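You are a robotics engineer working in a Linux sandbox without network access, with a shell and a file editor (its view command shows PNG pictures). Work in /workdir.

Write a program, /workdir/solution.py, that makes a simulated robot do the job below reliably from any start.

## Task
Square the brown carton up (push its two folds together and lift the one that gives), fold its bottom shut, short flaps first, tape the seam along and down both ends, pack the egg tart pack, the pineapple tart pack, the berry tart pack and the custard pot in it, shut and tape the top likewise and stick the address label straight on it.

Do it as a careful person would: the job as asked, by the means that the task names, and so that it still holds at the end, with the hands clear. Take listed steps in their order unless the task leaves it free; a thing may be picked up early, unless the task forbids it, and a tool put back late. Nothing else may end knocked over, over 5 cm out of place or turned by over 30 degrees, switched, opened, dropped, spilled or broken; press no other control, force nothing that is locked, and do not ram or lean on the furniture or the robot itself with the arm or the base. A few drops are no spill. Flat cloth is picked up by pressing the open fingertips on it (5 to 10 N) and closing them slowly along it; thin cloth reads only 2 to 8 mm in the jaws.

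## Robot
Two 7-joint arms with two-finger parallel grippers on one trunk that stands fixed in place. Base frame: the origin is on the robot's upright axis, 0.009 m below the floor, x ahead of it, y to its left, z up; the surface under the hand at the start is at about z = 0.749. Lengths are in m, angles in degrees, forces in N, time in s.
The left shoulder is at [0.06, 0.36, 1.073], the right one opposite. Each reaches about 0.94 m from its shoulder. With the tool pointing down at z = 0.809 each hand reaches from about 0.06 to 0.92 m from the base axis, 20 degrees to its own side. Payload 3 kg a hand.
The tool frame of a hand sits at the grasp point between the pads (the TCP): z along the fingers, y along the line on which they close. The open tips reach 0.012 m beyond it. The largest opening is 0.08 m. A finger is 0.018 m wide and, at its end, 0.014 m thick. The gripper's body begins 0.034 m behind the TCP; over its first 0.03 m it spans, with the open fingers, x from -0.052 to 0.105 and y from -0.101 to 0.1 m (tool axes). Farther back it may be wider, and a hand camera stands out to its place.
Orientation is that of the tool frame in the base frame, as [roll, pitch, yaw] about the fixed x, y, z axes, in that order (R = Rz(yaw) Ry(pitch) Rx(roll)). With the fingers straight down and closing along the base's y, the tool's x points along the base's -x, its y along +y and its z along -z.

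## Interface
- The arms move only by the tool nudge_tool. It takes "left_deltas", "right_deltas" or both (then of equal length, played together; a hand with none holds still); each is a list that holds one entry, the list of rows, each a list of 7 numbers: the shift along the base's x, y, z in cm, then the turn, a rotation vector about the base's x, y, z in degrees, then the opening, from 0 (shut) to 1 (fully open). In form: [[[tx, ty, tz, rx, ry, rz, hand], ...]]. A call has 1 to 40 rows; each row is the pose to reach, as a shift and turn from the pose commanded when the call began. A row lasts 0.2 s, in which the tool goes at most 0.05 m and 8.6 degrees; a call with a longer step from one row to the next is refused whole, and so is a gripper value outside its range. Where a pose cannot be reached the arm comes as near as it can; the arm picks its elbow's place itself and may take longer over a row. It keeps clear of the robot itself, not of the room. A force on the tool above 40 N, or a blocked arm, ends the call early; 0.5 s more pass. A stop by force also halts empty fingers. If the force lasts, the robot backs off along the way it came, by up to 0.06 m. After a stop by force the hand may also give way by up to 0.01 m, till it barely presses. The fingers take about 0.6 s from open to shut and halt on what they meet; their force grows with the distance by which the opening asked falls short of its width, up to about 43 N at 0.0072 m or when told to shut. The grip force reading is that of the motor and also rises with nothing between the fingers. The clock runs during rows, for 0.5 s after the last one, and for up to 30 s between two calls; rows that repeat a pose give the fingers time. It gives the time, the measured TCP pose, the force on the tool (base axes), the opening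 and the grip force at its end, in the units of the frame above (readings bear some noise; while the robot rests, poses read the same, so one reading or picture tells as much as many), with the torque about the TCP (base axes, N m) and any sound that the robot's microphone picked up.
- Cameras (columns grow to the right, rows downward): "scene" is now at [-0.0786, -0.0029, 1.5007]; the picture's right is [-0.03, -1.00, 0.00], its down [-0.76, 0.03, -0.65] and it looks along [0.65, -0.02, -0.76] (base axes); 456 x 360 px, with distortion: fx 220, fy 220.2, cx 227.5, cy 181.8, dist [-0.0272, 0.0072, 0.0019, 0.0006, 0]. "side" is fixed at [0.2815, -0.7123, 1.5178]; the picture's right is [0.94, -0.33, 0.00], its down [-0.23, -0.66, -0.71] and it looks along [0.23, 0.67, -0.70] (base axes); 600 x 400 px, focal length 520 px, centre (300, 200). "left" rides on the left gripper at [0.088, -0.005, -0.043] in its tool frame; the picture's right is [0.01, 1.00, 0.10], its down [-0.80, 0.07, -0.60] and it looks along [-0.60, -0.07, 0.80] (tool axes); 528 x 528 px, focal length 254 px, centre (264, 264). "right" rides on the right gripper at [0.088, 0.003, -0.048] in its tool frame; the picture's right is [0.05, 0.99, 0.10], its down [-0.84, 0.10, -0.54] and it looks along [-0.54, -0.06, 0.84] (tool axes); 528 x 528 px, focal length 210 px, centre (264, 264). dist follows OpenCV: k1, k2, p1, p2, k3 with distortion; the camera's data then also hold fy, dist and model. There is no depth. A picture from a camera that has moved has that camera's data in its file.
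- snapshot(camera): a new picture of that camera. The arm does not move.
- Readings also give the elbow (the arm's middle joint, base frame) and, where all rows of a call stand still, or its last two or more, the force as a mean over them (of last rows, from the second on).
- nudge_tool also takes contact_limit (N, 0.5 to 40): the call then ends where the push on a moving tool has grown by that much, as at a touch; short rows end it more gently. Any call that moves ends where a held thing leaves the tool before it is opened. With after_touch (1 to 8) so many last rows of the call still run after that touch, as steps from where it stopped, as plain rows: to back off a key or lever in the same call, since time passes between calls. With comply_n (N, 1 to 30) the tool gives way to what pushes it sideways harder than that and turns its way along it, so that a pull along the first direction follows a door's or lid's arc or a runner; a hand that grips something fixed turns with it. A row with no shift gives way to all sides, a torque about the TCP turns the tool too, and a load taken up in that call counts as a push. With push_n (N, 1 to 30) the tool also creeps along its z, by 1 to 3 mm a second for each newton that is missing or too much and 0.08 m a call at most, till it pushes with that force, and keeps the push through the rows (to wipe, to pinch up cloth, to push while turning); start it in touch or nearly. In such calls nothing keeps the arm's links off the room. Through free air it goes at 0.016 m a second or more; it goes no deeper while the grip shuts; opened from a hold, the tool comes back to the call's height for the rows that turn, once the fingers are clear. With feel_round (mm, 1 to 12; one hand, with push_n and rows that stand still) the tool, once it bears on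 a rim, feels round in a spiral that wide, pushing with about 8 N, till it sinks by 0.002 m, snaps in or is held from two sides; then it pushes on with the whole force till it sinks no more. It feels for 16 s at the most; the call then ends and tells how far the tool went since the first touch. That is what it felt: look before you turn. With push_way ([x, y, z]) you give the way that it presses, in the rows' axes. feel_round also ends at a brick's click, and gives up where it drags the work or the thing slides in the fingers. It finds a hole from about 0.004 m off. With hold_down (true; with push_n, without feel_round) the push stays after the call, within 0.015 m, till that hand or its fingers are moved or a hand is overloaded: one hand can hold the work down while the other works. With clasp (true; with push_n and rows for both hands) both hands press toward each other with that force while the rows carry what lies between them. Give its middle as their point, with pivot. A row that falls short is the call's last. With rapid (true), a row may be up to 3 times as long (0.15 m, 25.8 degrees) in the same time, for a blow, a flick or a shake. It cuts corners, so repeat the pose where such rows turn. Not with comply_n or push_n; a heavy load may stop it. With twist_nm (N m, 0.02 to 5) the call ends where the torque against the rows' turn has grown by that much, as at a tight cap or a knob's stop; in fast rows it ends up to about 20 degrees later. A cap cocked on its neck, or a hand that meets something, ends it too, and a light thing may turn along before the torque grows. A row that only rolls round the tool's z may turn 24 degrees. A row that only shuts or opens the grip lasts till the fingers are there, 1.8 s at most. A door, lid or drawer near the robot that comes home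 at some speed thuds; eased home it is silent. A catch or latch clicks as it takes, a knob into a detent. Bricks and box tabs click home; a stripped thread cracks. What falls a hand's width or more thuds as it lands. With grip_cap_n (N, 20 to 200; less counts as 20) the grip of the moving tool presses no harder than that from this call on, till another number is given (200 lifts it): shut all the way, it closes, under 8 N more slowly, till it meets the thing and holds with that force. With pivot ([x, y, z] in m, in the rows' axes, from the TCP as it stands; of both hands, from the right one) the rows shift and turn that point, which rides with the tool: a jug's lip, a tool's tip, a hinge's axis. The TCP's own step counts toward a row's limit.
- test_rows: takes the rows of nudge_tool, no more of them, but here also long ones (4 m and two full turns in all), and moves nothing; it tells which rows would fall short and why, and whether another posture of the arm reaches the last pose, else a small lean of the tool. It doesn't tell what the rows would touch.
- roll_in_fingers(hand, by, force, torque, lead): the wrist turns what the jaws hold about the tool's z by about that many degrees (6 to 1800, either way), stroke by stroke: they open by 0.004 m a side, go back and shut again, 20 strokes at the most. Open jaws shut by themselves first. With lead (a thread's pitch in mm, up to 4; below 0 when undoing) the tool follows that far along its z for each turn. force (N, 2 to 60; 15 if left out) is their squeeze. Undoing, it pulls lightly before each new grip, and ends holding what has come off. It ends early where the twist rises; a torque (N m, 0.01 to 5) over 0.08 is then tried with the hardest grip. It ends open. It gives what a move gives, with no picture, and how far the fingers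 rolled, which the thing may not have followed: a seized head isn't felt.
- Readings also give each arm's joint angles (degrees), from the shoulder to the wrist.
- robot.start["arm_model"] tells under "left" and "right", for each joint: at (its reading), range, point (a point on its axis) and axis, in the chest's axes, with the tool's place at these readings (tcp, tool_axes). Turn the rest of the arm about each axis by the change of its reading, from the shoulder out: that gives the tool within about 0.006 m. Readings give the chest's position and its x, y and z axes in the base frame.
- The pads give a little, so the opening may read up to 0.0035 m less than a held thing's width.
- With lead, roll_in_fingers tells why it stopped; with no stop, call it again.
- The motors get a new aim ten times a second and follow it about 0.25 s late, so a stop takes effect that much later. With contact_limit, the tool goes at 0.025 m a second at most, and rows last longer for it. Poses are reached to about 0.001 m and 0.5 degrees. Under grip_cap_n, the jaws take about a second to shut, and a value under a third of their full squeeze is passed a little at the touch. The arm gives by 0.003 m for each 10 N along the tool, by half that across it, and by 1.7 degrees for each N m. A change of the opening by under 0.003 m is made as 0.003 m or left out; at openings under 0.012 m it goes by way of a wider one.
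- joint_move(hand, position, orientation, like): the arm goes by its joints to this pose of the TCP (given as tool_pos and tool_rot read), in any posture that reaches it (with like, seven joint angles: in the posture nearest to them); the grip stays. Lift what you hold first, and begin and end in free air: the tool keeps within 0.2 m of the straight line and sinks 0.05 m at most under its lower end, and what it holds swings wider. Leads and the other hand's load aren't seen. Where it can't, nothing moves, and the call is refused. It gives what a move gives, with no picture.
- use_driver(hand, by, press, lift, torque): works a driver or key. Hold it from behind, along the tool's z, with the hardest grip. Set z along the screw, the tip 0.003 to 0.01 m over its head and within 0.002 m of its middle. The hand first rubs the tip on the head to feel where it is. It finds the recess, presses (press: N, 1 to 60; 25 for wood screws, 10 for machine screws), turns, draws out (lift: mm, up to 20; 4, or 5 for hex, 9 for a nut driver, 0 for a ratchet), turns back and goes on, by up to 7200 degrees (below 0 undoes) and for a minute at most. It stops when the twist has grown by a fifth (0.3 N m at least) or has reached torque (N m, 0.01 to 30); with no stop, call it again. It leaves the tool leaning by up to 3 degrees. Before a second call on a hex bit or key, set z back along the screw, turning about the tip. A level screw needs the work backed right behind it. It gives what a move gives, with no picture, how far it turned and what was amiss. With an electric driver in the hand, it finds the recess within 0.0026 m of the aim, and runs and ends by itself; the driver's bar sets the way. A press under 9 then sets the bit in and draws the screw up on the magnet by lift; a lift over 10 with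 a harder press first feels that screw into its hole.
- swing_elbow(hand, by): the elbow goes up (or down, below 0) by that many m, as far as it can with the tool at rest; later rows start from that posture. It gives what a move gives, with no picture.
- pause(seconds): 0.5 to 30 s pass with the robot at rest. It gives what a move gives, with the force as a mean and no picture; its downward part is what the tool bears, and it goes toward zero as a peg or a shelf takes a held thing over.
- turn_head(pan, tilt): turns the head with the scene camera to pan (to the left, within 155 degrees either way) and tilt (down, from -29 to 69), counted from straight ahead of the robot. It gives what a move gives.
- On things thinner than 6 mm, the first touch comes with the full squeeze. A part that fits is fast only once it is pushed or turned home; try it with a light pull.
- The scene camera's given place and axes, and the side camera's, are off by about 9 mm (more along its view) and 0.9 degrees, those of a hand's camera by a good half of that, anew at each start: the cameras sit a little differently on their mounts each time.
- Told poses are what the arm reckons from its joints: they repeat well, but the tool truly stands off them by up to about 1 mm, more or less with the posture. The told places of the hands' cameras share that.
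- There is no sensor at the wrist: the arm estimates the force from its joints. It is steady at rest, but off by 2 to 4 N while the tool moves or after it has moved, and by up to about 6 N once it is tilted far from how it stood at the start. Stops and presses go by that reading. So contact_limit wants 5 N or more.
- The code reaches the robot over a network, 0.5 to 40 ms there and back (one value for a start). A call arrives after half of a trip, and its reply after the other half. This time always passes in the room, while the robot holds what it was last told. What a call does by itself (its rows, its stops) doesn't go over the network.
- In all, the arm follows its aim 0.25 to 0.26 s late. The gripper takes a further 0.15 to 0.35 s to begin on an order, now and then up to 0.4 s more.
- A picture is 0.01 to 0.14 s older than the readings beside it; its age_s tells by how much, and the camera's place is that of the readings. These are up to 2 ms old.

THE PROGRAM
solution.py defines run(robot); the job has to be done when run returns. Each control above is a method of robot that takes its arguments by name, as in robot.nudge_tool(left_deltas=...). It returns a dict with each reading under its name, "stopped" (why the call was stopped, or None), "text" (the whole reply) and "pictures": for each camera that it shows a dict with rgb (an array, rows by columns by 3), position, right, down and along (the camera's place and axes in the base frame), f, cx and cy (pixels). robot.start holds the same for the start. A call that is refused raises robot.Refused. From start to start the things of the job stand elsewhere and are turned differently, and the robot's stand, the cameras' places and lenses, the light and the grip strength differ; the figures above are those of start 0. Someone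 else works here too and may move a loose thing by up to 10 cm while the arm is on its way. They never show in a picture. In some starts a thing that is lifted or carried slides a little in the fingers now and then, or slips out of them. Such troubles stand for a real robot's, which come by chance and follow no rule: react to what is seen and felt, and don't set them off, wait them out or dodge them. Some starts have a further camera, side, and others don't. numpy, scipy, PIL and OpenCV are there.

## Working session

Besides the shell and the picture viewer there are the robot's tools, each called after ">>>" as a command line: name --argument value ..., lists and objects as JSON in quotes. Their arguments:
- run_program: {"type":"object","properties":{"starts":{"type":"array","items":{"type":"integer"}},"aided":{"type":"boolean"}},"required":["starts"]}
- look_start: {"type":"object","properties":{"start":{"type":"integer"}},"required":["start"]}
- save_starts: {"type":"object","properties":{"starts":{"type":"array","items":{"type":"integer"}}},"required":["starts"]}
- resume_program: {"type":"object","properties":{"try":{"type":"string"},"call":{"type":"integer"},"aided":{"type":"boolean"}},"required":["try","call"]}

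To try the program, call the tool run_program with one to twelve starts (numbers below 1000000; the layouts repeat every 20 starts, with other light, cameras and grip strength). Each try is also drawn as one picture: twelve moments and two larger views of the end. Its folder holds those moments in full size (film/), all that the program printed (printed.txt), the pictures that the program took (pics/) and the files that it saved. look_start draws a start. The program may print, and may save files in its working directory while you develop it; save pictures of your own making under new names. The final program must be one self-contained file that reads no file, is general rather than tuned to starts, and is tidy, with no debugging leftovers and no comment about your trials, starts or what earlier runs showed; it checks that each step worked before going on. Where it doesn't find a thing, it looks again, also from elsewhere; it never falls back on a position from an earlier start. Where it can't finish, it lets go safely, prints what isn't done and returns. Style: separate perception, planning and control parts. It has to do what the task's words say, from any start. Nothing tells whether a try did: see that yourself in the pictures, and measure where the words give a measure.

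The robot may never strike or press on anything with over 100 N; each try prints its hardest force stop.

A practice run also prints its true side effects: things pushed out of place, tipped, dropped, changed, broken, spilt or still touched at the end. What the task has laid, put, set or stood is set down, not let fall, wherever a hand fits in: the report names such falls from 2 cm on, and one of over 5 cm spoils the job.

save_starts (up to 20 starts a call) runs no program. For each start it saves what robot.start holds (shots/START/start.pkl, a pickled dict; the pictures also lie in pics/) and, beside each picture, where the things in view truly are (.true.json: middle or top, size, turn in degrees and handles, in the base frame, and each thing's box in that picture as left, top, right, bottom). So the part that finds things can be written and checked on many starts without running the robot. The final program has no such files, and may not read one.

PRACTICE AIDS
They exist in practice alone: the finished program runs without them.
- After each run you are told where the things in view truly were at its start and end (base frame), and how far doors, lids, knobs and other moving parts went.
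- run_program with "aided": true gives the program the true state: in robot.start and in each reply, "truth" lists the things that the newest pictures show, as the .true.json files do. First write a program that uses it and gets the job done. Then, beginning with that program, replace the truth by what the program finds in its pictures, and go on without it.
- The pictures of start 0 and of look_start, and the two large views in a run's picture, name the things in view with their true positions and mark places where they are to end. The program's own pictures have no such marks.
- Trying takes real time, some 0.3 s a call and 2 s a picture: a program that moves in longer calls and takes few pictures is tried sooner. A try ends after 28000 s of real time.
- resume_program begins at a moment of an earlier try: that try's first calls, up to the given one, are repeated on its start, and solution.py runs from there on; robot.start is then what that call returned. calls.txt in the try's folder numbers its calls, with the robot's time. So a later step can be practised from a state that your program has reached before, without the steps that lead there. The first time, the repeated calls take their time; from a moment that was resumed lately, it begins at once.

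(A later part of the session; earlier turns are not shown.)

View /workdir/v/ck.png

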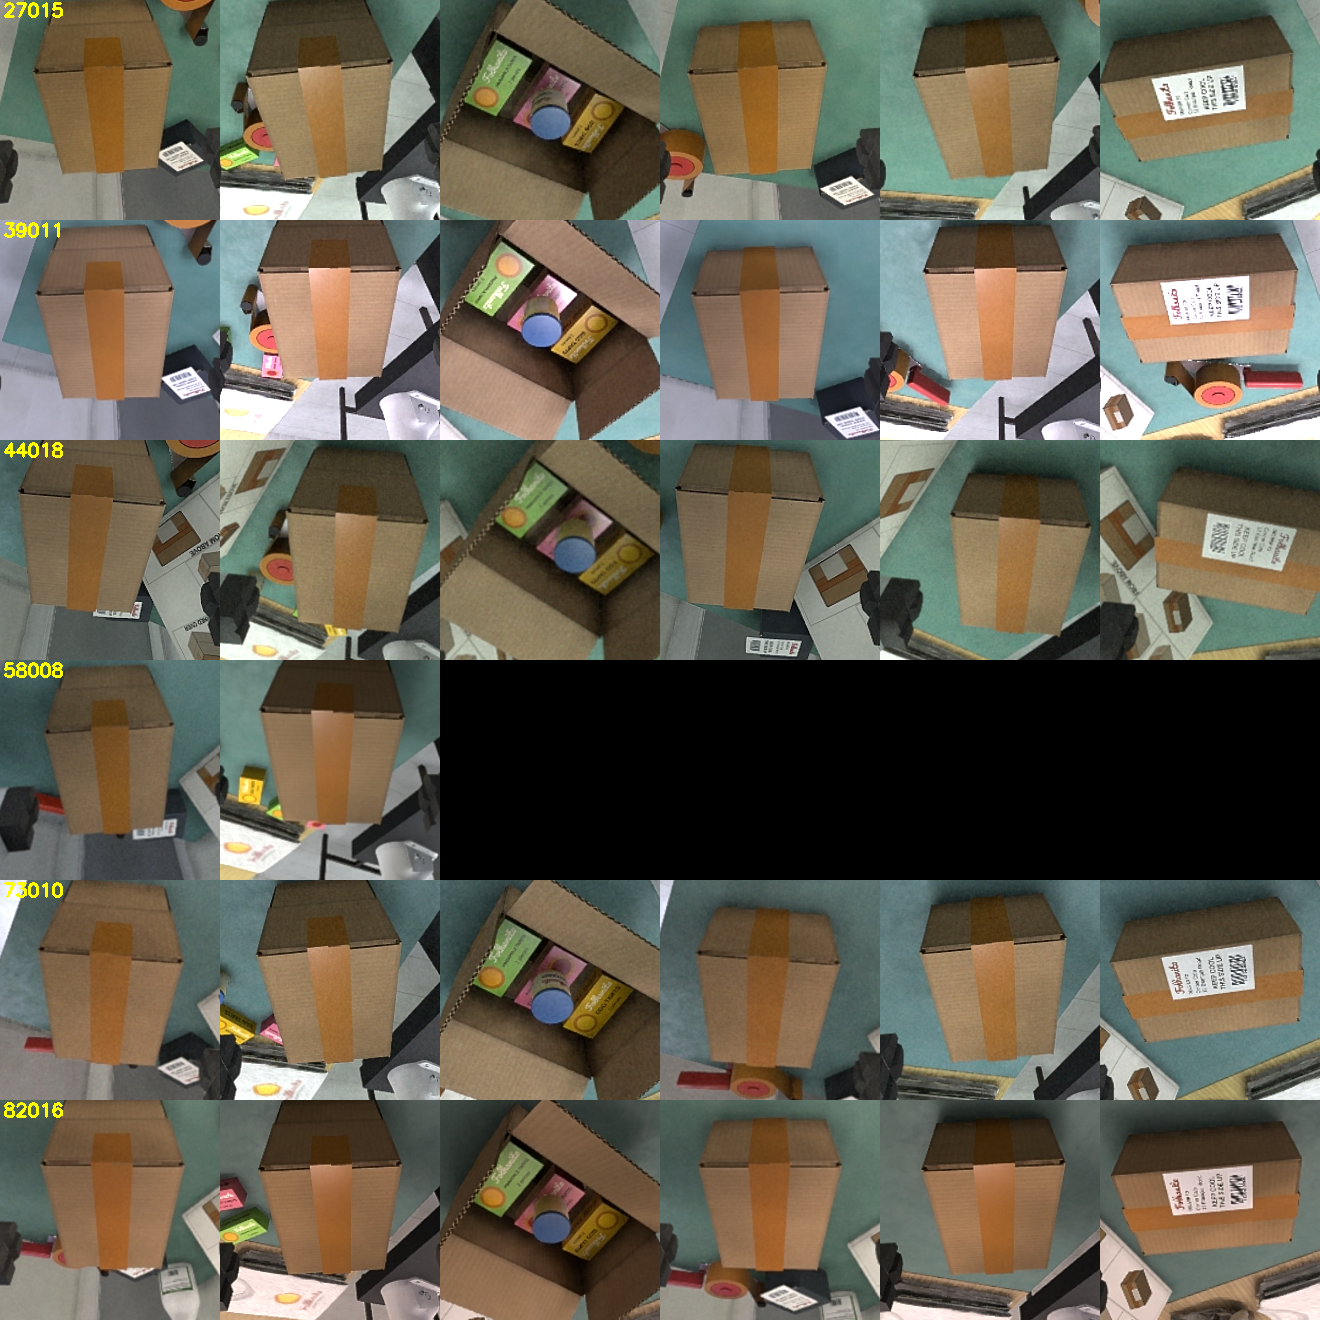

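View /workdir/runs/104_start58008/film.png

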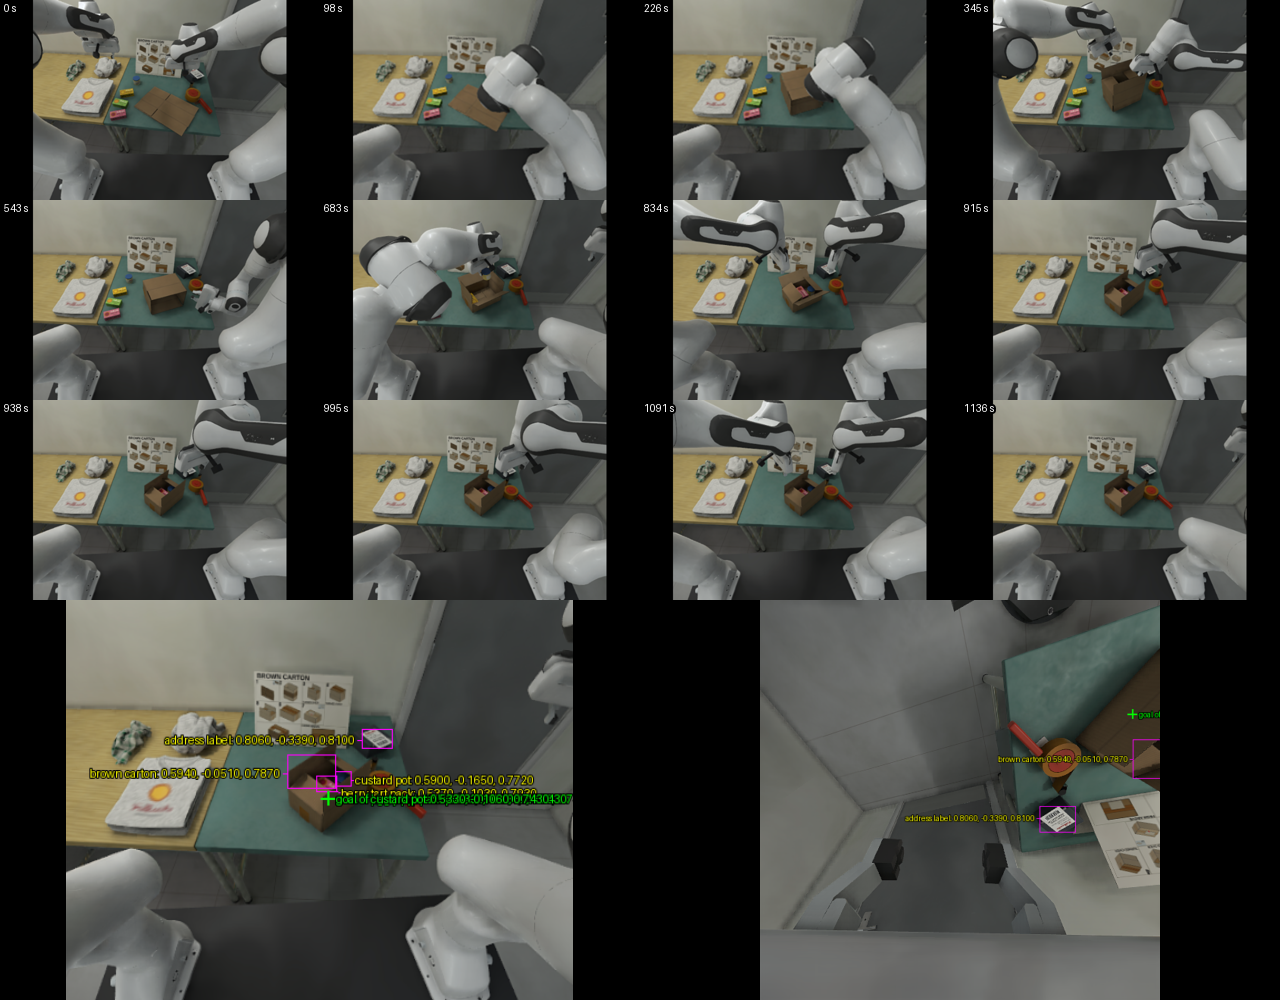

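```bash
cd /workdir; cat src/g_job.py
```

```text
# ======================================================================================
# The job
# ======================================================================================

ATTEMPTS = 4
SQUEEZE = 0.0038    # the goods are soft: the fingers shut on them only by this much


def expect(condition, complaint):
    if not condition:
        raise Trouble(complaint)


class Worker:
    """What all steps share: making room, going to a thing, taking it and setting it down."""

    def __init__(self, robot):
        self.world = World()
        self.arms = Arms(robot, self.world)
        self.eyes = Eyes(self.arms, self.world)
        self.work_space = Claim()
        self.other_cartons = []    # how else the carton may turn out to lie if the move under way fails
        self.doubted = None        # the thing that last seemed moved, where it was thought to be
        self.bad_places = []       # where setting the held thing down has failed; the first gets a second chance

    def make_room(self, claim, but_for=None):
        """Set the loose things that lie in a claim aside."""
        for thing in [thing for thing, _ in self.world.held.values()] + self.world.loose():
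            if thing not in (but_for, self.world.label) and (self.hand_with(thing) or claim.covers(thing)):
                self.take(thing, neighbours_stay=but_for in self.world.goods)
                self.set_down(thing, free_places(self.world, thing, claim, self.work_space))

    def approach(self, thing, stroke, openings):
        """Go to the start of a stroke on a thing, and see from there that it has not been moved meanwhile."""
        hands = sorted({hand for stage in whole(stroke) for hand in stage})
        self.arms.grip(openings)
        self.arms.reach(whole(stroke))
        if not self.eyes.still_there(thing, hands + ["scene"] * (thing is self.world.carton), least_fit=0.9 * GOOD_FIT):
            planned = thing.but()
            self.eyes.locate(thing)
            expect(thing.offset_from(planned) < 0.006, "the %s is no longer where it was" % thing.name)
            self.arms.grip(openings)
            self.arms.reach(whole(stroke))

    def keep_eye_on(self, thing, cameras):
        """Stop if a thing seems moved from close by, unless a better look has since shown it in that very place."""
        if not (self.doubted and thing.offset_from(self.doubted) < 0.006 or self.eyes.still_there(thing, cameras, within=0.022)):
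            self.doubted = thing.but()
            raise Trouble("the %s has been moved" % thing.name)

    def begin(self, stroke, left, right, cartons=()):
        """Make room for a stroke on the carton and go to its start, with the hands opened so far."""
        self.make_room(Claim(swept(stroke, hands_with(max(left, right)), cartons), cartons[-1:]))
        self.approach(self.world.carton, stroke, {"left": left, "right": right})

    def hand_with(self, thing):
        return next((hand for hand, held in self.world.held.items() if held[0] is thing), None)

    def take(self, thing, neighbours_stay=False):
        arms, world = self.arms, self.world
        if self.hand_with(thing):
            return
        choice = choose_grip(world, thing, arms.joints(), world.obstacles(thing)[1:])
        crowded = not choice and not neighbours_stay
        if crowded:
            choice = choose_grip(world, thing, arms.joints(), world.fixed[2:] + world.carton.blocks())
        expect(choice, "no hand can get at the " + thing.name)
        hand, grip, opening = choice
        stroke = setting_down(hand, thing.frame @ grip)
        if crowded:
            self.make_room(Claim(swept(stroke, hands_with(opening))), thing)
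        self.approach(thing, stroke, {hand: opening})
        arms.feel_way(stroke["near"])
        self.keep_eye_on(thing, [hand])
        expect(not arms.touch(*stroke["down"], limit=10), "the hand met something on its way to the " + thing.name)
        self.keep_eye_on(thing, [hand])
        if thing is self.world.gun:
            arms.grip({hand: 0}, grip_cap_n=200)
        else:
            arms.grip({hand: thing["width"] - SQUEEZE}, grip_cap_n=20)
        if not arms.holds(hand) or arms.width(hand) > thing["width"] + 0.004:
            arms.grip({hand: opening})
            raise Trouble("the fingers missed the " + thing.name)
        self.world.held[hand] = thing, grip
        arms.move(stroke["leave"], 0.1)
        expect(arms.holds(hand), "the %s has slipped out" % thing.name)

    def release(self, thing, opening):
        hand = self.hand_with(thing)
        expect(hand, "the %s has slipped out" % thing.name)
        del self.world.held[hand]
        self.arms.grip({hand: opening})

    def set_down(self, thing, *choices):
        """Set a held thing down in one of these lists of frames: in the first frame that the hand gets to well."""
        arms, world, hand = self.arms, self.world, self.hand_with(thing)
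        bare, laden = (hand_balls(opening_for(thing), load) for load in (NO_BALLS, world.load(hand)))
        for limit, frame in ((limit, frame) for frames in choices for limit, most in ((0.5, 60), (0.9, None))
                             for frame in frames[:most]):
            stroke = setting_down(hand, up(-0.002) @ frame @ world.held[hand][1])
            if (all(apart(frame, bad)[0] > 0.02 for bad in self.bad_places[1:])
                    and room_in(swept(stroke, {hand: bare}), world.obstacles()[1:] + world.label.blocks()) > 0.002
                    and room_in(swept(stroke, {hand: laden}), world.label.blocks()) > -0.003
                    and arms.plan(whole(stroke), alone=True)[1] < limit):
                break
        else:
            raise Trouble("there is no place for the " + thing.name)
        self.bad_places.append(frame)
        arms.reach(whole(stroke))
        arms.feel_way(stroke["near"])
        arms.touch(*stroke["down"])
        self.release(thing, opening_for(thing))
        thing.frame, self.bad_places = frame, []
        arms.move(stroke["leave"])
        if not recognise(world, thing, self.eyes.views([hand])):
            self.eyes.locate(thing)

    def hands_off(self):
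        """Note what has slipped out, and draw back each hand that is close to something."""
        arms, world = self.arms, self.world
        arms.wait(1)
        world.doubtful = self.other_cartons
        for hand, (thing, _) in list(world.held.items()):
            if thing is not world.label and not arms.holds(hand):
                world.lose(hand)
        for hand in HANDS:
            if path_clearance([arms.pose(hand)], arms.balls()[hand], world.obstacles()) < 0.03:
                arms.withdraw(hand)

    def recover(self):
        """After a trouble: hands off the work, and see where things are now."""
        world = self.world
        self.hands_off()
        if world.feeder:
            world.carton = self.eyes.locate(world.carton, *self.other_cartons)
            self.other_cartons, world.doubtful = [], []
            self.eyes.check_loose_things()


class Job(Worker):
    """The steps of the job. Each can be taken up again after a trouble."""

    def __init__(self, robot):
        super().__init__(robot)
        self.work_place = self.lying_place = self.tipping_place = None
        self.gun_at_home = self.gun_place = self.label_hold = self.label_way = None
        self.strip_laid = self.label_laid = False

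    def steps(self):
        shut = [("fold the short flaps at the %s", self.fold_shorts), ("fold the long flaps at the %s", self.fold_longs),
                ("tape the %s", self.tape)]
        return [("find the things", self.survey), ("square the carton up", self.square),
                ("bring the carton between the arms", lambda: self.centre(self.lying_place)),
                ("turn the carton bottom up", lambda: self.roll(-180)),
                *((name % "bottom", step) for name, step in shut),
                ("lay the carton on its side", lambda: self.roll(-270)), ("stand the carton up", self.stand_up),
                ("spread the top flaps", self.splay),
                *(("pack item %d of 4" % (number + 1), functools.partial(self.pack, number)) for number in range(4)),
                *((name % "top", step) for name, step in shut),
                ("turn the carton for the label", self.turn_for_label), ("stick the label on", self.label)]

    def survey(self):
        self.eyes.survey()
        self.gun_at_home = self.world.gun.but()
        self.work_place, self.lying_place, self.tipping_place, self.work_space = choose_work_places(self.world)

    def squeeze(self):
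        """The force with which the hands press the carton between them."""
        return (self.arms.force("right") - self.arms.force("left")) @ unit(
            (self.arms.pose("right") - self.arms.pose("left"))[:3, 3]) / 2

    def see_carton(self, expected, *measures):
        """Find the carton, which ought to be like this now, and measure it."""
        self.world.carton = expected
        self.eyes.locate(expected, freedoms=PLACE + measures)
        self.other_cartons = []
        return np.array([expected[measure] for measure in measures])

    def square(self):
        blank, angle = self.world.carton.flattened()
        if angle <= 80:
            self.open_blank(blank, angle)
        self.see_carton(self.world.carton)
        expect(abs(self.world.carton["skew"]) < 10, "the carton has not stayed square")

    def open_blank(self, blank, start):
        arms, carton = self.arms, self.world.carton
        stroke, tube = squaring(blank, start), blank.opened(90)
        _, lifter = stroke["near"][0]
        self.begin(stroke, 0.05, 0.05, [tube])
        arms.feel_way(stroke["near"][:-1])
        self.keep_eye_on(carton, CAMERAS)
        arms.move(stroke["near"][-1:], 0.04, settle=2)
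        self.other_cartons = [carton]
        slack, unloaded = self.squeeze(), arms.force(lifter)[2]
        arms.move(stroke["lift"], 0.025, settle=2)
        if carton is blank and self.squeeze() - slack > 18:
            arms.move((stroke["near"] + stroke["lift"])[::-1], 0.05)
            raise Trouble("the fold does not give")
        self.other_cartons = [blank.opened(angle) for angle in (15, 35, 55, 75, 90)]
        arms.move(stroke["raise"], 0.05, settle=2)
        for press in (0.006, 0.007, 0.008):
            if arms.force(lifter)[2] - unloaded < 15:
                stroke = squaring(blank, start, press)
                arms.move(stroke["raise"][-1:], settle=2)
        arms.move(stroke["make way"][:1], 0.012)
        arms.move(stroke["make way"][1:], 0.2)
        arms.move(stroke["bend"], 0.05, settle=2)
        arms.touch(*stroke["bend home"], limit=10)
        arms.wait(5)
        arms.move(stroke["leave"], 0.06)
        self.world.carton = tube

    def carry(self, frame, tip):
        """Clasp the carton between both hands and bring it into a frame, rolled to `tip`."""
        arms, carton = self.arms, self.world.carton
        goal, opening = carton.but(frame, tip=tip), 0.06 if tip == carton["tip"] else 0.04
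        stroke = clasping(carton, goal)
        self.begin(stroke, opening, opening, carry_path(carton, goal, 0))
        arms.feel_way(stroke["near"])
        slack, wanted = self.squeeze(), 4 if carton.stands_open() else 16 if self.world.packed else 11
        for squeeze in np.arange(0.002, 0.013, 0.0015):
            stroke = clasping(carton, goal, squeeze)
            arms.move(stroke["squeeze"], 0.03, settle=2)
            if self.squeeze() - slack > wanted:
                break
        else:
            raise Trouble("the hands do not feel the carton")
        self.other_cartons = [carton, goal]
        arms.move(stroke["carry"], 0.1, turning=25)
        arms.touch(*stroke["lower"], limit=10)
        self.world.carton = goal
        arms.move(stroke["leave"], 0.08)
        self.see_carton(goal)

    def centre(self, frame):
        carton = self.world.carton
        if carton.stands_open():
            frame = frame @ shift(0, at(inv(frame), carton.frame[:3, 3])[1], 0)
        distance, angle = apart(carton.frame, frame)
        if distance > 0.02 or angle > 5:
            self.carry(frame, carton["tip"])

    def roll(self, tip):
        """Give the carton a quarter turn about its seams."""
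        if self.world.carton["tip"] != tip:
            self.centre(self.work_place if tip % 180 else self.lying_place)
            self.carry(self.lying_place if tip % 180 else self.work_place, tip)

    def stand_up(self):
        if self.world.carton["tip"] == -360:
            return
        self.centre(self.tipping_place)
        arms, carton = self.arms, self.world.carton
        goal = carton.but(self.work_place, tip=-360)
        stroke = tipping(carton, goal)
        self.begin(stroke, WIDEST, 0.03, tipping_path(carton, goal))
        arms.move(stroke["near"], 0.06)
        arms.grip({"right": 0}, grip_cap_n=20)
        self.other_cartons = [carton, goal]
        try:
            arms.move(stroke["tip"], 0.08, turning=25)
        finally:
            arms.grip({"right": 0.02})
        arms.move(stroke["leave"])
        self.see_carton(goal)

    def splay(self):
        self.centre(self.work_place)
        arms, splayed = self.arms, self.world.carton.bent("top", y=-50)
        stroke = splaying(splayed)
        self.begin(stroke, 0.06, 0.06)
        arms.move(stroke["near"] + stroke["bend"], 0.06)
        arms.wait(6)
        arms.move(stroke["leave"], 0.08)
        expect(max(self.see_carton(splayed, "top+y", "top-y")) < -30, "the top flaps have sprung back")

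    def pack(self, number):
        """The first two goods go to the ends of the carton, the others one on the other between them."""
        world, order = self.world, list(self.world.goods)
        if Carton.BOARD + order[2]["height"] + order[3]["height"] > 0.1:
            order.insert(1, order.pop())
        thing, end = order[number], (-1, 1, 0, 0)[number]
        floor = Carton.BOARD + (order[2]["height"] if number == 3 else 0)
        if thing not in world.packed:
            self.put_in(thing, end, floor)
        self.see_carton(world.carton)

    def put_in(self, thing, end, floor):
        arms, world = self.arms, self.world
        self.centre(self.work_place)
        self.take(thing)
        for _ in range(3):
            if not fit_for_packing(world.held[self.hand_with(thing)][1]):
                self.set_down(thing, free_places(world, thing, self.work_space, Claim(thing.balls())))
                self.take(thing)
        hand = self.hand_with(thing)
        options = {side: packing(world.carton, hand, *world.held[hand], end, floor, side) for side in (1, -1)}
        side = min(options, key=lambda side: arms.plan(whole(options[side]))[1])
        self.approach(world.carton, options[side], {})
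        expect(arms.holds(hand), "the %s has slipped out" % thing.name)
        self.eyes.measure_hold(hand)
        expect(fit_for_packing(world.held[hand][1]), "the %s sits askew in the fingers" % thing.name)
        stroke = packing(world.carton, hand, *world.held[hand], end, floor, side)
        arms.move(stroke["near"], 0.1)
        arms.touch(*stroke["down"])
        self.release(thing, thing["width"] + 0.01)
        world.packed.append(thing)
        arms.move(stroke["clear"], 0.08)
        if end:
            arms.grip({hand: 0})
            arms.move(stroke["behind"], 0.08)
            arms.move(stroke["push"], 0.03, turning=15)
            for opening in (0.025, 0.048, 0.068, 0.05):
                arms.grip({hand: opening})
        arms.move(stroke["leave"])
        thing.frame = world.carton.frame @ flat(end * (0.056 + thing["width"] / 2), 0, floor + abs(end) * Carton.BOARD, 90)
        if not self.eyes.still_there(thing, [hand], least_fit=0.75 * GOOD_FIT, within=0.025):
            self.eyes.locate(thing)
            if any(abs(at(inv(world.carton.frame), thing.frame[:3, 3])[:2]) > Carton.HALF):
                world.packed.remove(thing)
                raise Trouble("the %s is not in the carton" % thing.name)

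    def fold_shorts(self):
        """Bend the short flaps in as far as the carton's content allows, so that they spring back less."""
        self.centre(self.work_place)
        arms, world, carton = self.arms, self.world, self.world.carton
        angles = {-1: 150, 1: 150}
        for end, thing in zip(angles, world.packed):
            angles[end] = np.interp(thing["height"], (0.035, 0.056, 0.065), (124, 112, 105))
        stroke = min((folding_shorts(carton, angles, sides) for sides in itertools.product((-1, 1), repeat=2)),
                     key=lambda option: arms.plan(whole(option))[1])
        self.begin(stroke, WIDEST, WIDEST)
        arms.move(stroke["near"], 0.1)
        arms.move(stroke["bend"], 0.045)
        arms.wait(7)
        arms.move(stroke["leave"], 0.07)
        self.see_carton(carton.bent(carton.upper_end(), x=0.58 * min(angles.values())))
        unbent = [world.carton.but(**{carton.upper_end() + side: 0}) for side in ("+x", "-x")]
        expect(fits_best(world, world.carton, unbent, self.eyes.views(CAMERAS)), "a short flap still stands")

    def fold_longs(self):
        self.centre(self.work_place)
        arms, carton, catch = self.arms, self.world.carton, bool(self.world.packed)
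        end = carton.upper_end()
        stroke = folding_longs(carton, min(carton[end + "+y"], carton[end + "-y"]) - 12, catch)
        self.begin(stroke, 0, WIDEST * catch)
        if catch:
            arms.move(stroke["near"] + stroke["first"], 0.06)
            arms.grip({"right": 0})
        arms.move(stroke["half"], 0.06)
        arms.move(stroke["bend"], 0.04)
        arms.wait(6)
        arms.move(stroke["leave"], 0.08)
        expect(min(self.see_carton(carton.bent(end, x=85, y=52), end + "+y", end + "-y")) > 35, "a long flap has sprung back")

    def tape(self):
        if not self.strip_laid:
            self.lay_strip()
        gun = self.world.gun
        if self.hand_with(gun):
            own_place = [] if self.work_space.covers(gun.but(self.gun_place)) else [self.gun_place]
            self.set_down(gun, own_place, free_places(self.world, gun, Claim(), self.work_space), [self.gun_place])
        seam, ends = self.eyes.measure_tape()
        self.strip_laid = False
        expect(seam > 0.2 and min(ends) > 0.02, "the tape does not cover the seam and both ends")
        self.other_cartons = []

    def lay_strip(self):
        self.centre(self.work_place)
        arms, world, carton = self.arms, self.world, self.world.carton
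        stroke = taping(carton)
        if not self.hand_with(world.gun):
            self.make_room(Claim(swept(stroke, hands_with(0.068, Gun().but(inv(GUN_GRIP)).balls()))), world.gun)
            self.gun_place = world.gun.frame
            self.take(world.gun)
        self.approach(carton, stroke, {"left": 0.068})
        arms.move(stroke["hold"], 0.05)
        arms.move(stroke["near"], 0.1, settle=2)
        unloaded = arms.force("right")[2]
        arms.move(stroke["first end"], 0.03)
        arms.move(stroke["tack"], 0.03)
        world.carton = carton.bent(carton.upper_end(), x=90, y=90)
        self.other_cartons = [carton]
        arms.move(stroke["make way"], 0.2)
        arms.move(stroke["seam"], 0.05)
        arms.opening["left"] = 0.02
        arms.move(stroke["come back"], 0.2)
        arms.move(stroke["hold again"], 0.04)
        arms.move(stroke["edge"], 0.03, settle=2)
        for further in np.arange(1.5, 11, 1.5):
            if arms.force("right")[2] - unloaded < 4.5:    # the roller has dropped over the edge
                break
            stroke = taping(carton.varied("x", -further))
            arms.move(stroke["edge"][-1:], 0.03, settle=2)
        arms.move(stroke["last end"], 0.03)
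        for stage in stroke["cut"]:
            arms.move([stage], 0.05)
            if arms.heard("snap"):
                break
        self.strip_laid = True
        arms.move(stroke["leave"], 0.1)

    def turn_for_label(self):
        goal = choose_label_place(self.world, self.gun_at_home)
        if goal.offset_from(self.world.carton) > 0.01:
            self.carry(goal.frame, goal["tip"])

    def peel_label(self):
        arms, world = self.arms, self.world
        choice = choose_label_hold(world, world.carton)
        expect(choice, "the hand cannot get at the label")
        self.label_hold, stroke = choice[0], peeling(world.label, *choice)
        self.label_way = whole(stroke)
        later = sticking(label_spot(world.carton, self.label_hold[0]), self.label_hold, 10)
        self.make_room(Claim(np.vstack([swept(part, hands_with(0.04)) for part in (stroke, later)])))
        self.approach(world.label, stroke, {"right": 0.04})
        arms.move(stroke["near"], 0.1)
        arms.move(stroke["pinch"], 0.04)
        arms.grip({"right": 0})
        world.held["right"] = world.label, inv(world.label.frame) @ arms.pose("right")
        arms.move(stroke["peel"], 0.03)

    def lay_label(self):
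        arms, world = self.arms, self.world
        if not self.hand_with(world.label):
            self.eyes.locate(world.label)
            self.peel_label()
        spot = label_spot(world.carton, self.label_hold[0])
        stroke = sticking(spot, self.label_hold, 10)
        self.approach(world.carton, stroke, {"left": 0.03})
        arms.move(stroke["lay"], 0.04)
        arms.move(stroke["near"], 0.1)
        expect(self.hand_with(world.label), "the label has slipped out")
        arms.touch(*stroke["pin"], limit=25)
        world.held.pop("right", None)
        world.label.frame, self.label_laid = spot, True
        arms.grip({"right": 0.012})
        arms.move(stroke["let go"], 0.02)
        arms.move(stroke["leave"], 0.1)

    def label(self):
        if not self.label_laid:
            self.lay_label()
        arms, world = self.arms, self.world
        spot = label_spot(world.carton, self.label_hold[0])
        stroke = pressing(spot, self.label_hold)
        self.approach(world.carton, stroke, {"left": 0.03})
        for over, near, down, off in stroke.values():
            arms.move([over, near], 0.1)
            arms.touch(down, limit=10)
            arms.move([off], 0.1)
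        self.eyes.locate(world.label)
        expect(apart(world.label.frame, spot)[0] < 0.025 and abs(wrap(yaw_of(world.label.frame) - yaw_of(spot), 180)) < 8,
               "the label does not sit straight on the carton")

    def clear_up(self):
        """Put back what the hands still hold, and the gun, and take the hands out of the way."""
        arms, world, gun, home = self.arms, self.world, self.world.gun, self.gun_at_home
        for thing, _ in list(world.held.values()):
            if thing is world.label:
                arms.reach(self.label_way[::-1])
                arms.move(self.label_way[:1:-1], 0.05)
                self.release(thing, 0.04)
                arms.move(self.label_way[1::-1], 0.05)
            elif thing is not gun:
                self.set_down(thing, free_places(world, thing, Claim(), Claim()))
        if home and (self.hand_with(gun) or gun.offset_from(home) > 0.02):
            self.take(gun)
            near_home = sorted(free_places(world, gun, Claim(), Claim()), key=lambda frame: gun.but(frame).offset_from(home))
            self.set_down(gun, [home.frame], near_home)
            expect(gun.offset_from(home) < 0.04, "the gun is not back in its place")

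    def attempt(self, step):
        """Do a step, taking it up again after each trouble. False if it fails every time."""
        for number in range(ATTEMPTS):
            try:
                if number:
                    self.recover()
                step()
                return True
            except Exception as trouble:
                print("%s: %s." % (type(trouble).__name__, trouble))
        return False


def run(robot):
    job = Job(robot)
    to_do = job.steps()
    while to_do and job.attempt(to_do[0][1]):
        del to_do[0]
    if to_do:
        job.attempt(job.hands_off)
    to_do += [(name, step) for name, step in (("clear up", job.clear_up), ("take the hands away", job.arms.park))
              if not job.attempt(step)]
    print("Not done: %s." % "; ".join(name for name, _ in to_do) if to_do else "The job is done.")
```

```bash
cd /workdir; sed -n 495,535p runs/104_start58008/calls.txt | cut -c1-150; python3 - <<'E'
import cv2,numpy as np
d='/workdir/runs/104_start58008/pics/'
n=['529_right','537_left','538_right','547_right','548_left','551_left','552_right','560_left','561_right','575_right','576_left','581_right']
T=[]
for k in n:
    im=cv2.imread(d+k+'.png'); im=cv2.resize(im,(440,440)); im=np.uint8(np.clip(im*1.3,0,255)); cv2.putText(im,k,(3,16),0,.6,(0,255,255),2); T.append(im)
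cv2.imwrite('/workdir/v/a.png',np.vstack([np.hstack(T[i:i+4]) for i in (0,4,8)]))
E
cat src/e_strokes.py
```

```text
495 804.0 s joint_move
496 806.3 s joint_move
497 808.0 s joint_move
498 809.9 s joint_move
499 810.9 s pause
500 810.9 s snapshot
501 810.9 s snapshot
502 811.0 s snapshot
503 813.0 s nudge_tool
504 816.8 s nudge_tool
505 824.3 s pause
506 827.6 s nudge_tool
507 830.0 s joint_move
508 831.9 s joint_move
509 832.9 s pause
510 832.9 s snapshot
511 832.9 s snapshot
512 833.0 s snapshot
513 834.1 s pause
514 834.1 s snapshot
515 834.1 s snapshot
516 834.2 s snapshot
517 839.2 s nudge_tool
518 843.1 s joint_move
519 845.5 s joint_move
520 846.9 s joint_move
521 848.3 s joint_move
522 849.3 s pause
523 849.3 s snapshot
524 849.3 s snapshot
525 849.3 s snapshot
526 857.5 s nudge_tool
527 862.2 s nudge_tool
528 869.5 s nudge_tool
529 871.0 s pause
530 872.7 s nudge_tool
531 874.5 s joint_move
532 876.2 s joint_move
533 877.6 s joint_move
534 881.3 s joint_move
535 884.0 s joint_move
# ======================================================================================
# Planning: the strokes of the hands
#
# A stage is {hand: pose}; a hand that it doesn't name waits. A stroke is {section: stages}.
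# ======================================================================================

END = {"left": -1, "right": 1}    # at which end of the carton's x axis each hand works
PACKING_LEAN = 11                 # a hand that leans away from its camera by this much fits into the carton


def tips(place, pointing, camera_side):
    """The tool's pose with its fingertips at a place."""
    return aim(np.array(place, float), pointing, camera_side) @ shift(0, 0, -TIP)


def both(pose_at_end, *arguments):
    return {hand: pose_at_end(end, *arguments) for hand, end in END.items()}


def solo(hand, poses):
    return [{hand: frame} for frame in poses]


def moved(stage, motion):
    return {hand: motion @ frame for hand, frame in stage.items()}


def up(height):
    return shift(0, 0, height)


def whole(stroke):
    return [stage for section in stroke.values() for stage in section]


def squaring(blank, start, press=0.005):
    """One hand bears against the -x fold; the other lifts the +x fold from an angle and bends the creases past square.

    To gain room, the first hand shoves the carton along, unless that has been done and it already stands half open.
    """
    holder, lifter = HANDS if blank.frame[1, 0] < 0 else HANDS[::-1]
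    half_open = start > Blank.ANGLE

    def on_folds(angle, gap=0.0):
        swell = np.interp(angle, (0, 90), (0, 0.004))
        gap += swell + np.interp(angle, (75, 90) if half_open else (15, 40), (-0.008, 0))
        slide = 0.16 * (1 - cos(80 if half_open else min(angle, 80)))
        lean = np.interp(angle, (40, 75, 100), (3, 32, 46))
        radius = 0.16 - np.interp(angle, (90, 103, 140), (0, press, 0))
        low = shift(slide - blank.FOLD - gap, 0, np.interp(lean, (3, 32, 46), (0.003, 0.016, 0.031)))
        high = shift(0.04 + slide + gap + radius * cos(angle), 0, 0.004 + swell + radius * sin(angle))
        return {holder: blank.frame @ low @ turn(Y, -lean) @ tips((-FINGER_HALF, 0, 0), -Z, -X),
                lifter: blank.frame @ high @ turn(Y, np.interp(angle, (10, 90), (-3, -45)))
                @ tips((FINGER_HALF, 0, -0.007), -Z, X)}

    beside, along = on_folds(start, 0.015), blank.frame[:3, 0]
    back = [up(0.003 + press) @ on_folds(angle)[lifter] for angle in (125, 110, 95, 80)]
    return {"near": [moved(beside, up(0.11)), moved(beside, up(0.02)), beside],
            "lift": [on_folds(max(angle, start)) for angle in (2, 9, 15, 20, 30)],
            "raise": [on_folds(max(angle, start)) for angle in (45, 60, 70, 80, 85, 90, 95, 100, 103)],
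            "make way": solo(holder, [shift(way) @ on_folds(103)[holder]
                                      for way in (0.01 * Z - 0.015 * along, 0.2 * Z - 0.14 * along)]),
            "bend": solo(lifter, [on_folds(angle)[lifter] for angle in (110, 120, 129)]),
            "bend home": solo(lifter, [on_folds(140)[lifter]]),
            "leave": solo(lifter, back + [shift(0.03 * along + 0.05 * Z) @ back[-1]])}


def carry_path(carton, goal, lift):
    """The carton on its way to another place and side."""
    steps = max(1, round(abs(goal["tip"] - carton["tip"]) / 10), round(apart(carton.frame, goal.frame)[1] / 10))
    return [carton.but(up(lift) @ blend(carton.frame, goal.frame, part), tip=carton["tip"] * (1 - part) + goal["tip"] * part)
            for part in np.linspace(0, 1, steps + 1)] + [goal]


def along_with(stage, carton, path):
    return [moved(stage, later.middle() @ inv(carton.middle())) for later in path]


def clasping(carton, goal, squeeze=0.005):
    """Both hands press on the end walls and carry the carton.

    They point down, unless flaps stand in their way or they are to roll it by a quarter turn. Where level hands
    would come too low, they slope; then they find no friction, and only shove the carton over the table.
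    """
    def on_wall(end, gap):
        wall = carton.deck() @ shift(end * (carton.HALF[0] + gap), 0, 0)
        if goal["tip"] != carton["tip"]:
            hold = shift(0, -0.02 if carton["tip"] % 180 else -0.04, -0.04) @ turn(X, 45)
        elif carton["tip"] % 180 == 0 and carton[carton.upper_end() + "+y"] < 80:
            hold = up(-0.03)
        else:
            return wall @ tips((0, 0, -0.03), -Z - 0.05 * end * X, end * X) @ shift(FINGER_HALF, 0, 0)
        return wall @ hold @ tips(ORIGIN, -end * X * cos(slope) - Z * sin(slope), Z) @ shift(-FINGER_HALF, 0, 0)

    slope, lift = (30, 0) if carton.stands_open() else (8, 0.018 if carton["tip"] % 360 else 0.008)
    near = [moved(both(on_wall, 0.035), up(0.07)), both(on_wall, 0.015), both(on_wall, 0.006)]
    carry = along_with(both(on_wall, -squeeze), carton, carry_path(carton, goal, lift))
    off = [along_with(both(on_wall, gap), carton, [goal])[0] for gap in (0.015, 0.035)]
    return {"near": near, "squeeze": [both(on_wall, -squeeze)], "carry": carry[:-1], "lower": carry[-1:],
            "leave": [off[0], moved(off[1], up(0.07))]}


def tipping_path(carton, goal):
    """The lying carton is raised until it hangs with its lower edge in place, and then tipped over that edge."""
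    def on_edge(frame, angle):
        rise = (carton.WALL + carton.BOARD) / 2
        return carton.but(frame @ shift(0, carton.HALF[1] * sin(angle) + rise * (1 - cos(angle)), 0), tip=-270 - angle)

    towed = goal.frame @ inv(on_edge(pose(), 90).frame)
    return ([on_edge(up(0.004) @ blend(carton.frame, towed, part), 4 + 36 * part) for part in np.linspace(0, 1, 5)]
            + [on_edge(up(0.001) @ towed, angle) for angle in range(50, 91, 10)])


def tipping(carton, goal):
    """The right hand takes the lying carton by its upper long flap and tips it onto its bottom."""
    pinch = carton.deck() @ tips((0.075, 0.018 - carton.FLAP - carton.WALL / 2, -0.002), Y - X, -Y)
    tip = along_with({"right": pinch}, carton, tipping_path(carton, goal))
    return {"near": solo("right", [pinch @ up(-0.08), pinch]), "tip": tip,
            "leave": solo("right", [tip[-1]["right"] @ up(-0.08)])}


def splaying(carton):
    """Both hands bend the long top flaps outward, so that a hand fits between them."""
    def on_flap(end, out, height):
        return (carton.deck() @ tips((0, -end * out, height), -Z * cos(15) + end * Y * sin(15), -end * Y)
                @ shift(-FINGER_HALF, 0, 0))

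    bend = [both(on_flap, 0.0815 + 0.055 * sin(angle) - 0.002 * cos(angle), 0.055 * cos(angle) + 0.002 * (sin(angle) - 1))
            for angle in range(0, 91, 15)]
    return {"near": [both(on_flap, 0.065, 0.14), both(on_flap, 0.065, 0.056)], "bend": bend,
            "leave": bend[:2:-1] + [both(on_flap, 0.11, 0.14)]}


def folding_shorts(carton, angles, camera_sides=(-1, -1)):
    """The inner finger of each hand bends a short flap in, to its angle ({end: angle})."""
    def on_flap(end, out, height):
        return (carton.deck() @ shift(end * out, 0, height) @ turn(Y, 8 * end)
                @ tips((end * WIDEST / 2, 0, 0), -Z, camera_sides[end > 0] * Y))

    def bent(end, least_height):
        angle = angles[end]
        return on_flap(end, 0.1217 - 0.036 * sin(angle) + 0.002 * cos(angle),
                       max(0.036 * cos(angle) + 0.002 * sin(angle) - 0.006, least_height))

    near = [both(on_flap, *spot) for spot in ((0.18, 0.13), (0.155, 0.1), (0.15, 0.055))]
    bend = [both(on_flap, *spot) for spot in ((0.138, 0.055), (0.118, 0.05), (0.104, 0.035), (0.1, 0.01))]
    return {"near": near, "bend": bend + [both(bent, -0.006), both(bent, -1)], "leave": [bend[-1], near[1], near[0]]}


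def on_long_flap(end, carton, angle):
    """Shut fingers behind a long flap: the left hand's at +y, the right hand's at -y."""
    radius, lean = np.interp(angle, (0, 45, 90), (0.08, 0.055, 0.05)), np.interp(angle, (0, 60), (12, 25))
    spot = 0, end * (radius * sin(angle) - 0.0815), radius * cos(angle) - np.interp(angle, (0, 45), (0.017, 0.002))
    tool = tips(spot, -Z * cos(lean) + end * (Y * sin(lean) - X * sin(20)), -end * Y)
    inward = end * Y * cos(max(angle, 0)) - Z * sin(max(angle, 0))
    return carton.deck() @ shift(-inward * (0.002 + abs(inward @ tool[:3, :2]) @ (FINGER_HALF, FINGER_THICK))) @ tool


def folding_longs(carton, behind, catch):
    """Both hands bend the long flaps shut, from an angle behind them.

    With `catch`, the right hand holds both short flaps down until the first long flap lies over them.
    """
    def stages(*angles):
        return [both(on_long_flap, carton, angle) for angle in angles]

    half = stages(*np.linspace(behind, 40, 7))
    above = {hand: frame @ up(-0.07) for hand, frame in half[0].items()}
    stroke = {"near": [above], "half": half}
    if catch:
        over, *down = (carton.deck() @ tips((s, -0.045, height), -Z, -Y)
                       for s, height in ((0, 0.09), (-0.012, 0.045), (0, 0.02), (0, -0.004)))
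        stroke = {"near": [{"left": above["left"], "right": over}] + solo("right", down),
                  "first": solo("left", [stage["left"] for stage in half]) + solo("right", [over]),
                  "half": solo("right", [up(0.03) @ above["right"]] + [stage["right"] for stage in [above] + half])}
    return {**stroke, "bend": stages(60, 75, 85, 92, 97), "leave": stages(50) + [moved(*stages(10), up(0.05))]}


GUN_GRIP = shift(-0.048, -0.018, Gun.MIDDLE + 0.001) @ turn(Y, -28) @ aim(ORIGIN, -Z, X)


def taping(carton):
    """The roller goes up the +x wall, along the seam and down the -x wall while the left hand holds the carton.

    The gun can yield in the jaws, so a few degrees of `pry` keep its roller pressed on.
    """
    def roller(s, height, slope, pry=0):
        tool = aim(np.array([s, 0, height]), -Y, X * cos(slope) - Z * sin(slope)) @ shift(-Gun.ROLLER) @ GUN_GRIP
        return {"right": carton.deck() @ turn(Y, pry, tool[:3, 3]) @ tool}

    def over_edge(s, first, slopes, pries):
        return [roller(s + 0.0175 * cos(angle), 0.0175 * sin(angle) - 0.006, slope, pry)
                for angle, slope, pry in zip(range(first, first + 91, 15), slopes, pries)]

    def astride(side, height, lean=0):
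        return {"left": carton.deck() @ tips((-0.1, side, height), -Z * cos(lean) + X * sin(lean), -X)}

    def beside(side, height):
        return {"left": carton.deck() @ tips((0.04, side, height), -Z + 0.1 * (X - Y), Y - X)}

    return {"hold": [{**astride(0, 0.1, 22), **roller(0.18, -0.01, 80)}, astride(0, 0.004, 22), astride(0, 0.001),
                     astride(0, -0.005)],
            "near": [roller(0.16, -0.048, 80), roller(0.145, -0.048, 80)],
            "first end": [roller(0.1365, -0.048, 80, 4)] + over_edge(0.118, 0, [80] * 7, (7, 7, 6.5, 5.5, 4, 2, 0)),
            "tack": [roller(0.07, 0.0118, 82)],
            "make way": [astride(0, 0.05), astride(0.22, 0.09)],
            "seam": [roller(0, 0.011, 70), roller(-0.06, 0.011, 50), roller(-0.1, 0.011, 34, 1)],
            "come back": [beside(0.13, 0.05), beside(0.05, 0.015)],
            "hold again": [beside(0.05, -0.005)],
            "edge": over_edge(-0.118, 90, np.linspace(30, 15, 7), (1.5, 1.5, 1.5, 1.5, 1, 0.5, 0)),
            "last end": [roller(s, height, 15) for s, height in ((-0.133, -0.005), (-0.13, -0.006), (-0.124, -0.041))],
            "cut": [roller(-0.125, -0.043, slope) for slope in (28, 33, 37, 40, 43, 46)]
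            + [roller(s, -0.044, slope) for s, slope in ((-0.124, 49), (-0.122, 51), (-0.119, 52))],
            "leave": [roller(-0.165, -0.04, 45), beside(0.05, 0.06)]}


def grips(thing):
    """Poses of the tool in a thing's frame to take it by, the handiest first."""
    if isinstance(thing, Gun):
        return [GUN_GRIP]
    if thing.lies():
        return [flat(0, 0, thing["height"] - 0.004, -90 * np.sign(lean)) @ turn(Y, -lean) @ aim(ORIGIN, -Z, X)
                for lean in (65, -40, 90, -90, 120)]
    offsets = dict.fromkeys(np.array([0, 0.18, -0.18, 0.45, -0.45, 0.72, -0.72]) * (thing["length"] - thing["width"]))
    yaws = sorted(range(0, 360, thing.period), key=lambda yaw: yaw % 45)
    return [turn(Z, yaw) @ tips((offset, 0, thing["height"] - 0.016), -Z * cos(lean) + X * sin(lean), X)
            for offset in offsets for lean in (PACKING_LEAN, 0, -6, 30, 42) for yaw in yaws]


def fit_for_packing(grip):
    """Whether a thing that is held so passes the carton's rim and comes down about level."""
    return norm(grip[:2, 3]) < 0.016 and abs(grip[2, 0] - sin(PACKING_LEAN)) < sin(13)


def fit_for_standing(grip):
    """Whether a thing that is held so can be stood on the table."""
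    return grip[2, 2] < -0.3


def opening_for(thing):
    return 0.05 if isinstance(thing, Gun) else min(thing["width"] + 0.012, WIDEST)


def setting_down(hand, tool):
    """Down to a pose and up again."""
    over, near = up(0.09) @ tool, up(0.025) @ tool
    return {"near": solo(hand, [over, near]), "down": solo(hand, [tool]), "leave": solo(hand, [over])}


def packing(carton, hand, thing, grip, end, floor, camera_side):
    """Lower a thing onto a floor in the carton; at an end (-1 or 1), push it there, where the hand doesn't fit."""
    def inside(s, height, tilt):
        return (carton.frame @ shift(s, -0.003 * camera_side, height) @ turn(Y, -tilt)
                @ tips(ORIGIN, -Z * cos(PACKING_LEAN) + camera_side * Y * sin(PACKING_LEAN), camera_side * Y))

    s, tilt = 0.029 * end, 12 * end or 4 * (floor < 0.02)
    lowest = thing.but(inside(s, 0, tilt) @ inv(grip)).blocks()[0].corners()[:, 2].min()
    height = carton.frame[2, 3] + floor + 0.001 - lowest
    stroke = {"near": [inside(s, 0.24, tilt), inside(s, height + 0.02, tilt)], "down": [inside(s, height, tilt)],
              "clear": [inside(0.7 * s, height + 0.03, tilt)]}
    if end:
        low = max(0.022, thing["height"] - 0.022)
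        stroke["behind"] = [inside(-0.018 * end, level, -6 * end) for level in (height + 0.03, low)]
        stroke["push"] = [inside(0.008 * end, low - 0.004, 8 * end)]
    stroke["leave"] = [inside(0, 0.13, 0), inside(0, 0.24, 0)]
    return {section: solo(hand, poses) for section, poses in stroke.items()}


def on_label(frame, heading, camera_side, slope, out=0.0, height=0.0):
    """The right hand at a side of the label's free end, one finger over it and one under it."""
    way = turn(Z, heading)[:3, 0]
    spot = np.array([-0.048, -0.02 * np.sign(heading), height]) - out * way
    return {"right": frame @ tips(spot, way * cos(slope) - Z * sin(slope), camera_side * np.cross(way, Z))}


def peeling(label, hold, slope):
    """`hold` is the hand's heading against the label and the side of its camera."""
    pinch = on_label(label.frame, *hold, slope)
    return {"near": [on_label(label.frame, *hold, slope, 0.04, height) for height in (0.08, 0)], "pinch": [pinch],
            "peel": [moved(pinch, shift(height * Z - back * label.frame[:3, 0]))
                     for back, height in ((0.01, 0.005), (0.03, 0.015), (0.05, 0.045), (0.06, 0.1))]}


def over_label(spot, hold, x, y, height):
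    """The left hand over the label, leaning away from the right one."""
    away = np.sign(hold[0]) * Y
    return {"left": spot @ tips(x * X + y * away + (height + 0.003) * Z, -Z * cos(20) - away * sin(20), away)}


def sticking(spot, hold, slope):
    """The right hand lays the label on a spot; the left presses it on while the right lets go."""
    def holder(out, height):
        return on_label(spot, *hold, slope, out, height)

    return {"lay": [{**holder(0, 0.09), **over_label(spot, hold, 0, 0.1, 0.1)}, holder(0, 0.016)],
            "near": [over_label(spot, hold, 0.01, 0.01, 0.015)], "pin": [over_label(spot, hold, 0.01, 0.01, -0.003)],
            "let go": [holder(0, 0.022), holder(0.05, 0.022)],
            "leave": [holder(0.06, 0.08), over_label(spot, hold, 0.01, 0.02, 0.06)]}


def pressing(spot, hold):
    """The left hand presses on each quarter of the label."""
    return {quarter: [over_label(spot, hold, *quarter, height) for height in (0.04, 0.008, -0.003, 0.04)]
            for quarter in itertools.product((0.028, -0.028), (0.022, -0.022))}


def viewpoint(place, bearing, height=0.27):
    """A hand that points down, its camera seeing a place from that side."""
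    side = turn(Z, bearing)[:3, 0]
    return tips(place + 0.6 * height * side + height * Z, -Z, side)


def survey_poses(hand, twist):
    """Poses from which a hand's camera sees the table from all sides."""
    mirror = np.array([1, -END[hand], 1])
    return [tips(mirror * place, mirror * pointing, at(turn(Z, twist), mirror * side)) for place, pointing, side in (
        ((0.57, 0.31, 1.05), -Z, (-0.15, 1, 0)), ((0.6, 0.38, 1.06), -Z, -X), ((0.65, 0.22, 1.03), (-0.52, 0, -0.85), -X),
        ((0.48, 0.1, 1.04), -Z, (-1, 0.3, 0)), ((0.58, 0.12, 1.06), -Z, (-0.4, -1, 0)),
        ((0.51, 0.09, 1.05), (0, -0.56, -0.83), -Y))]
```

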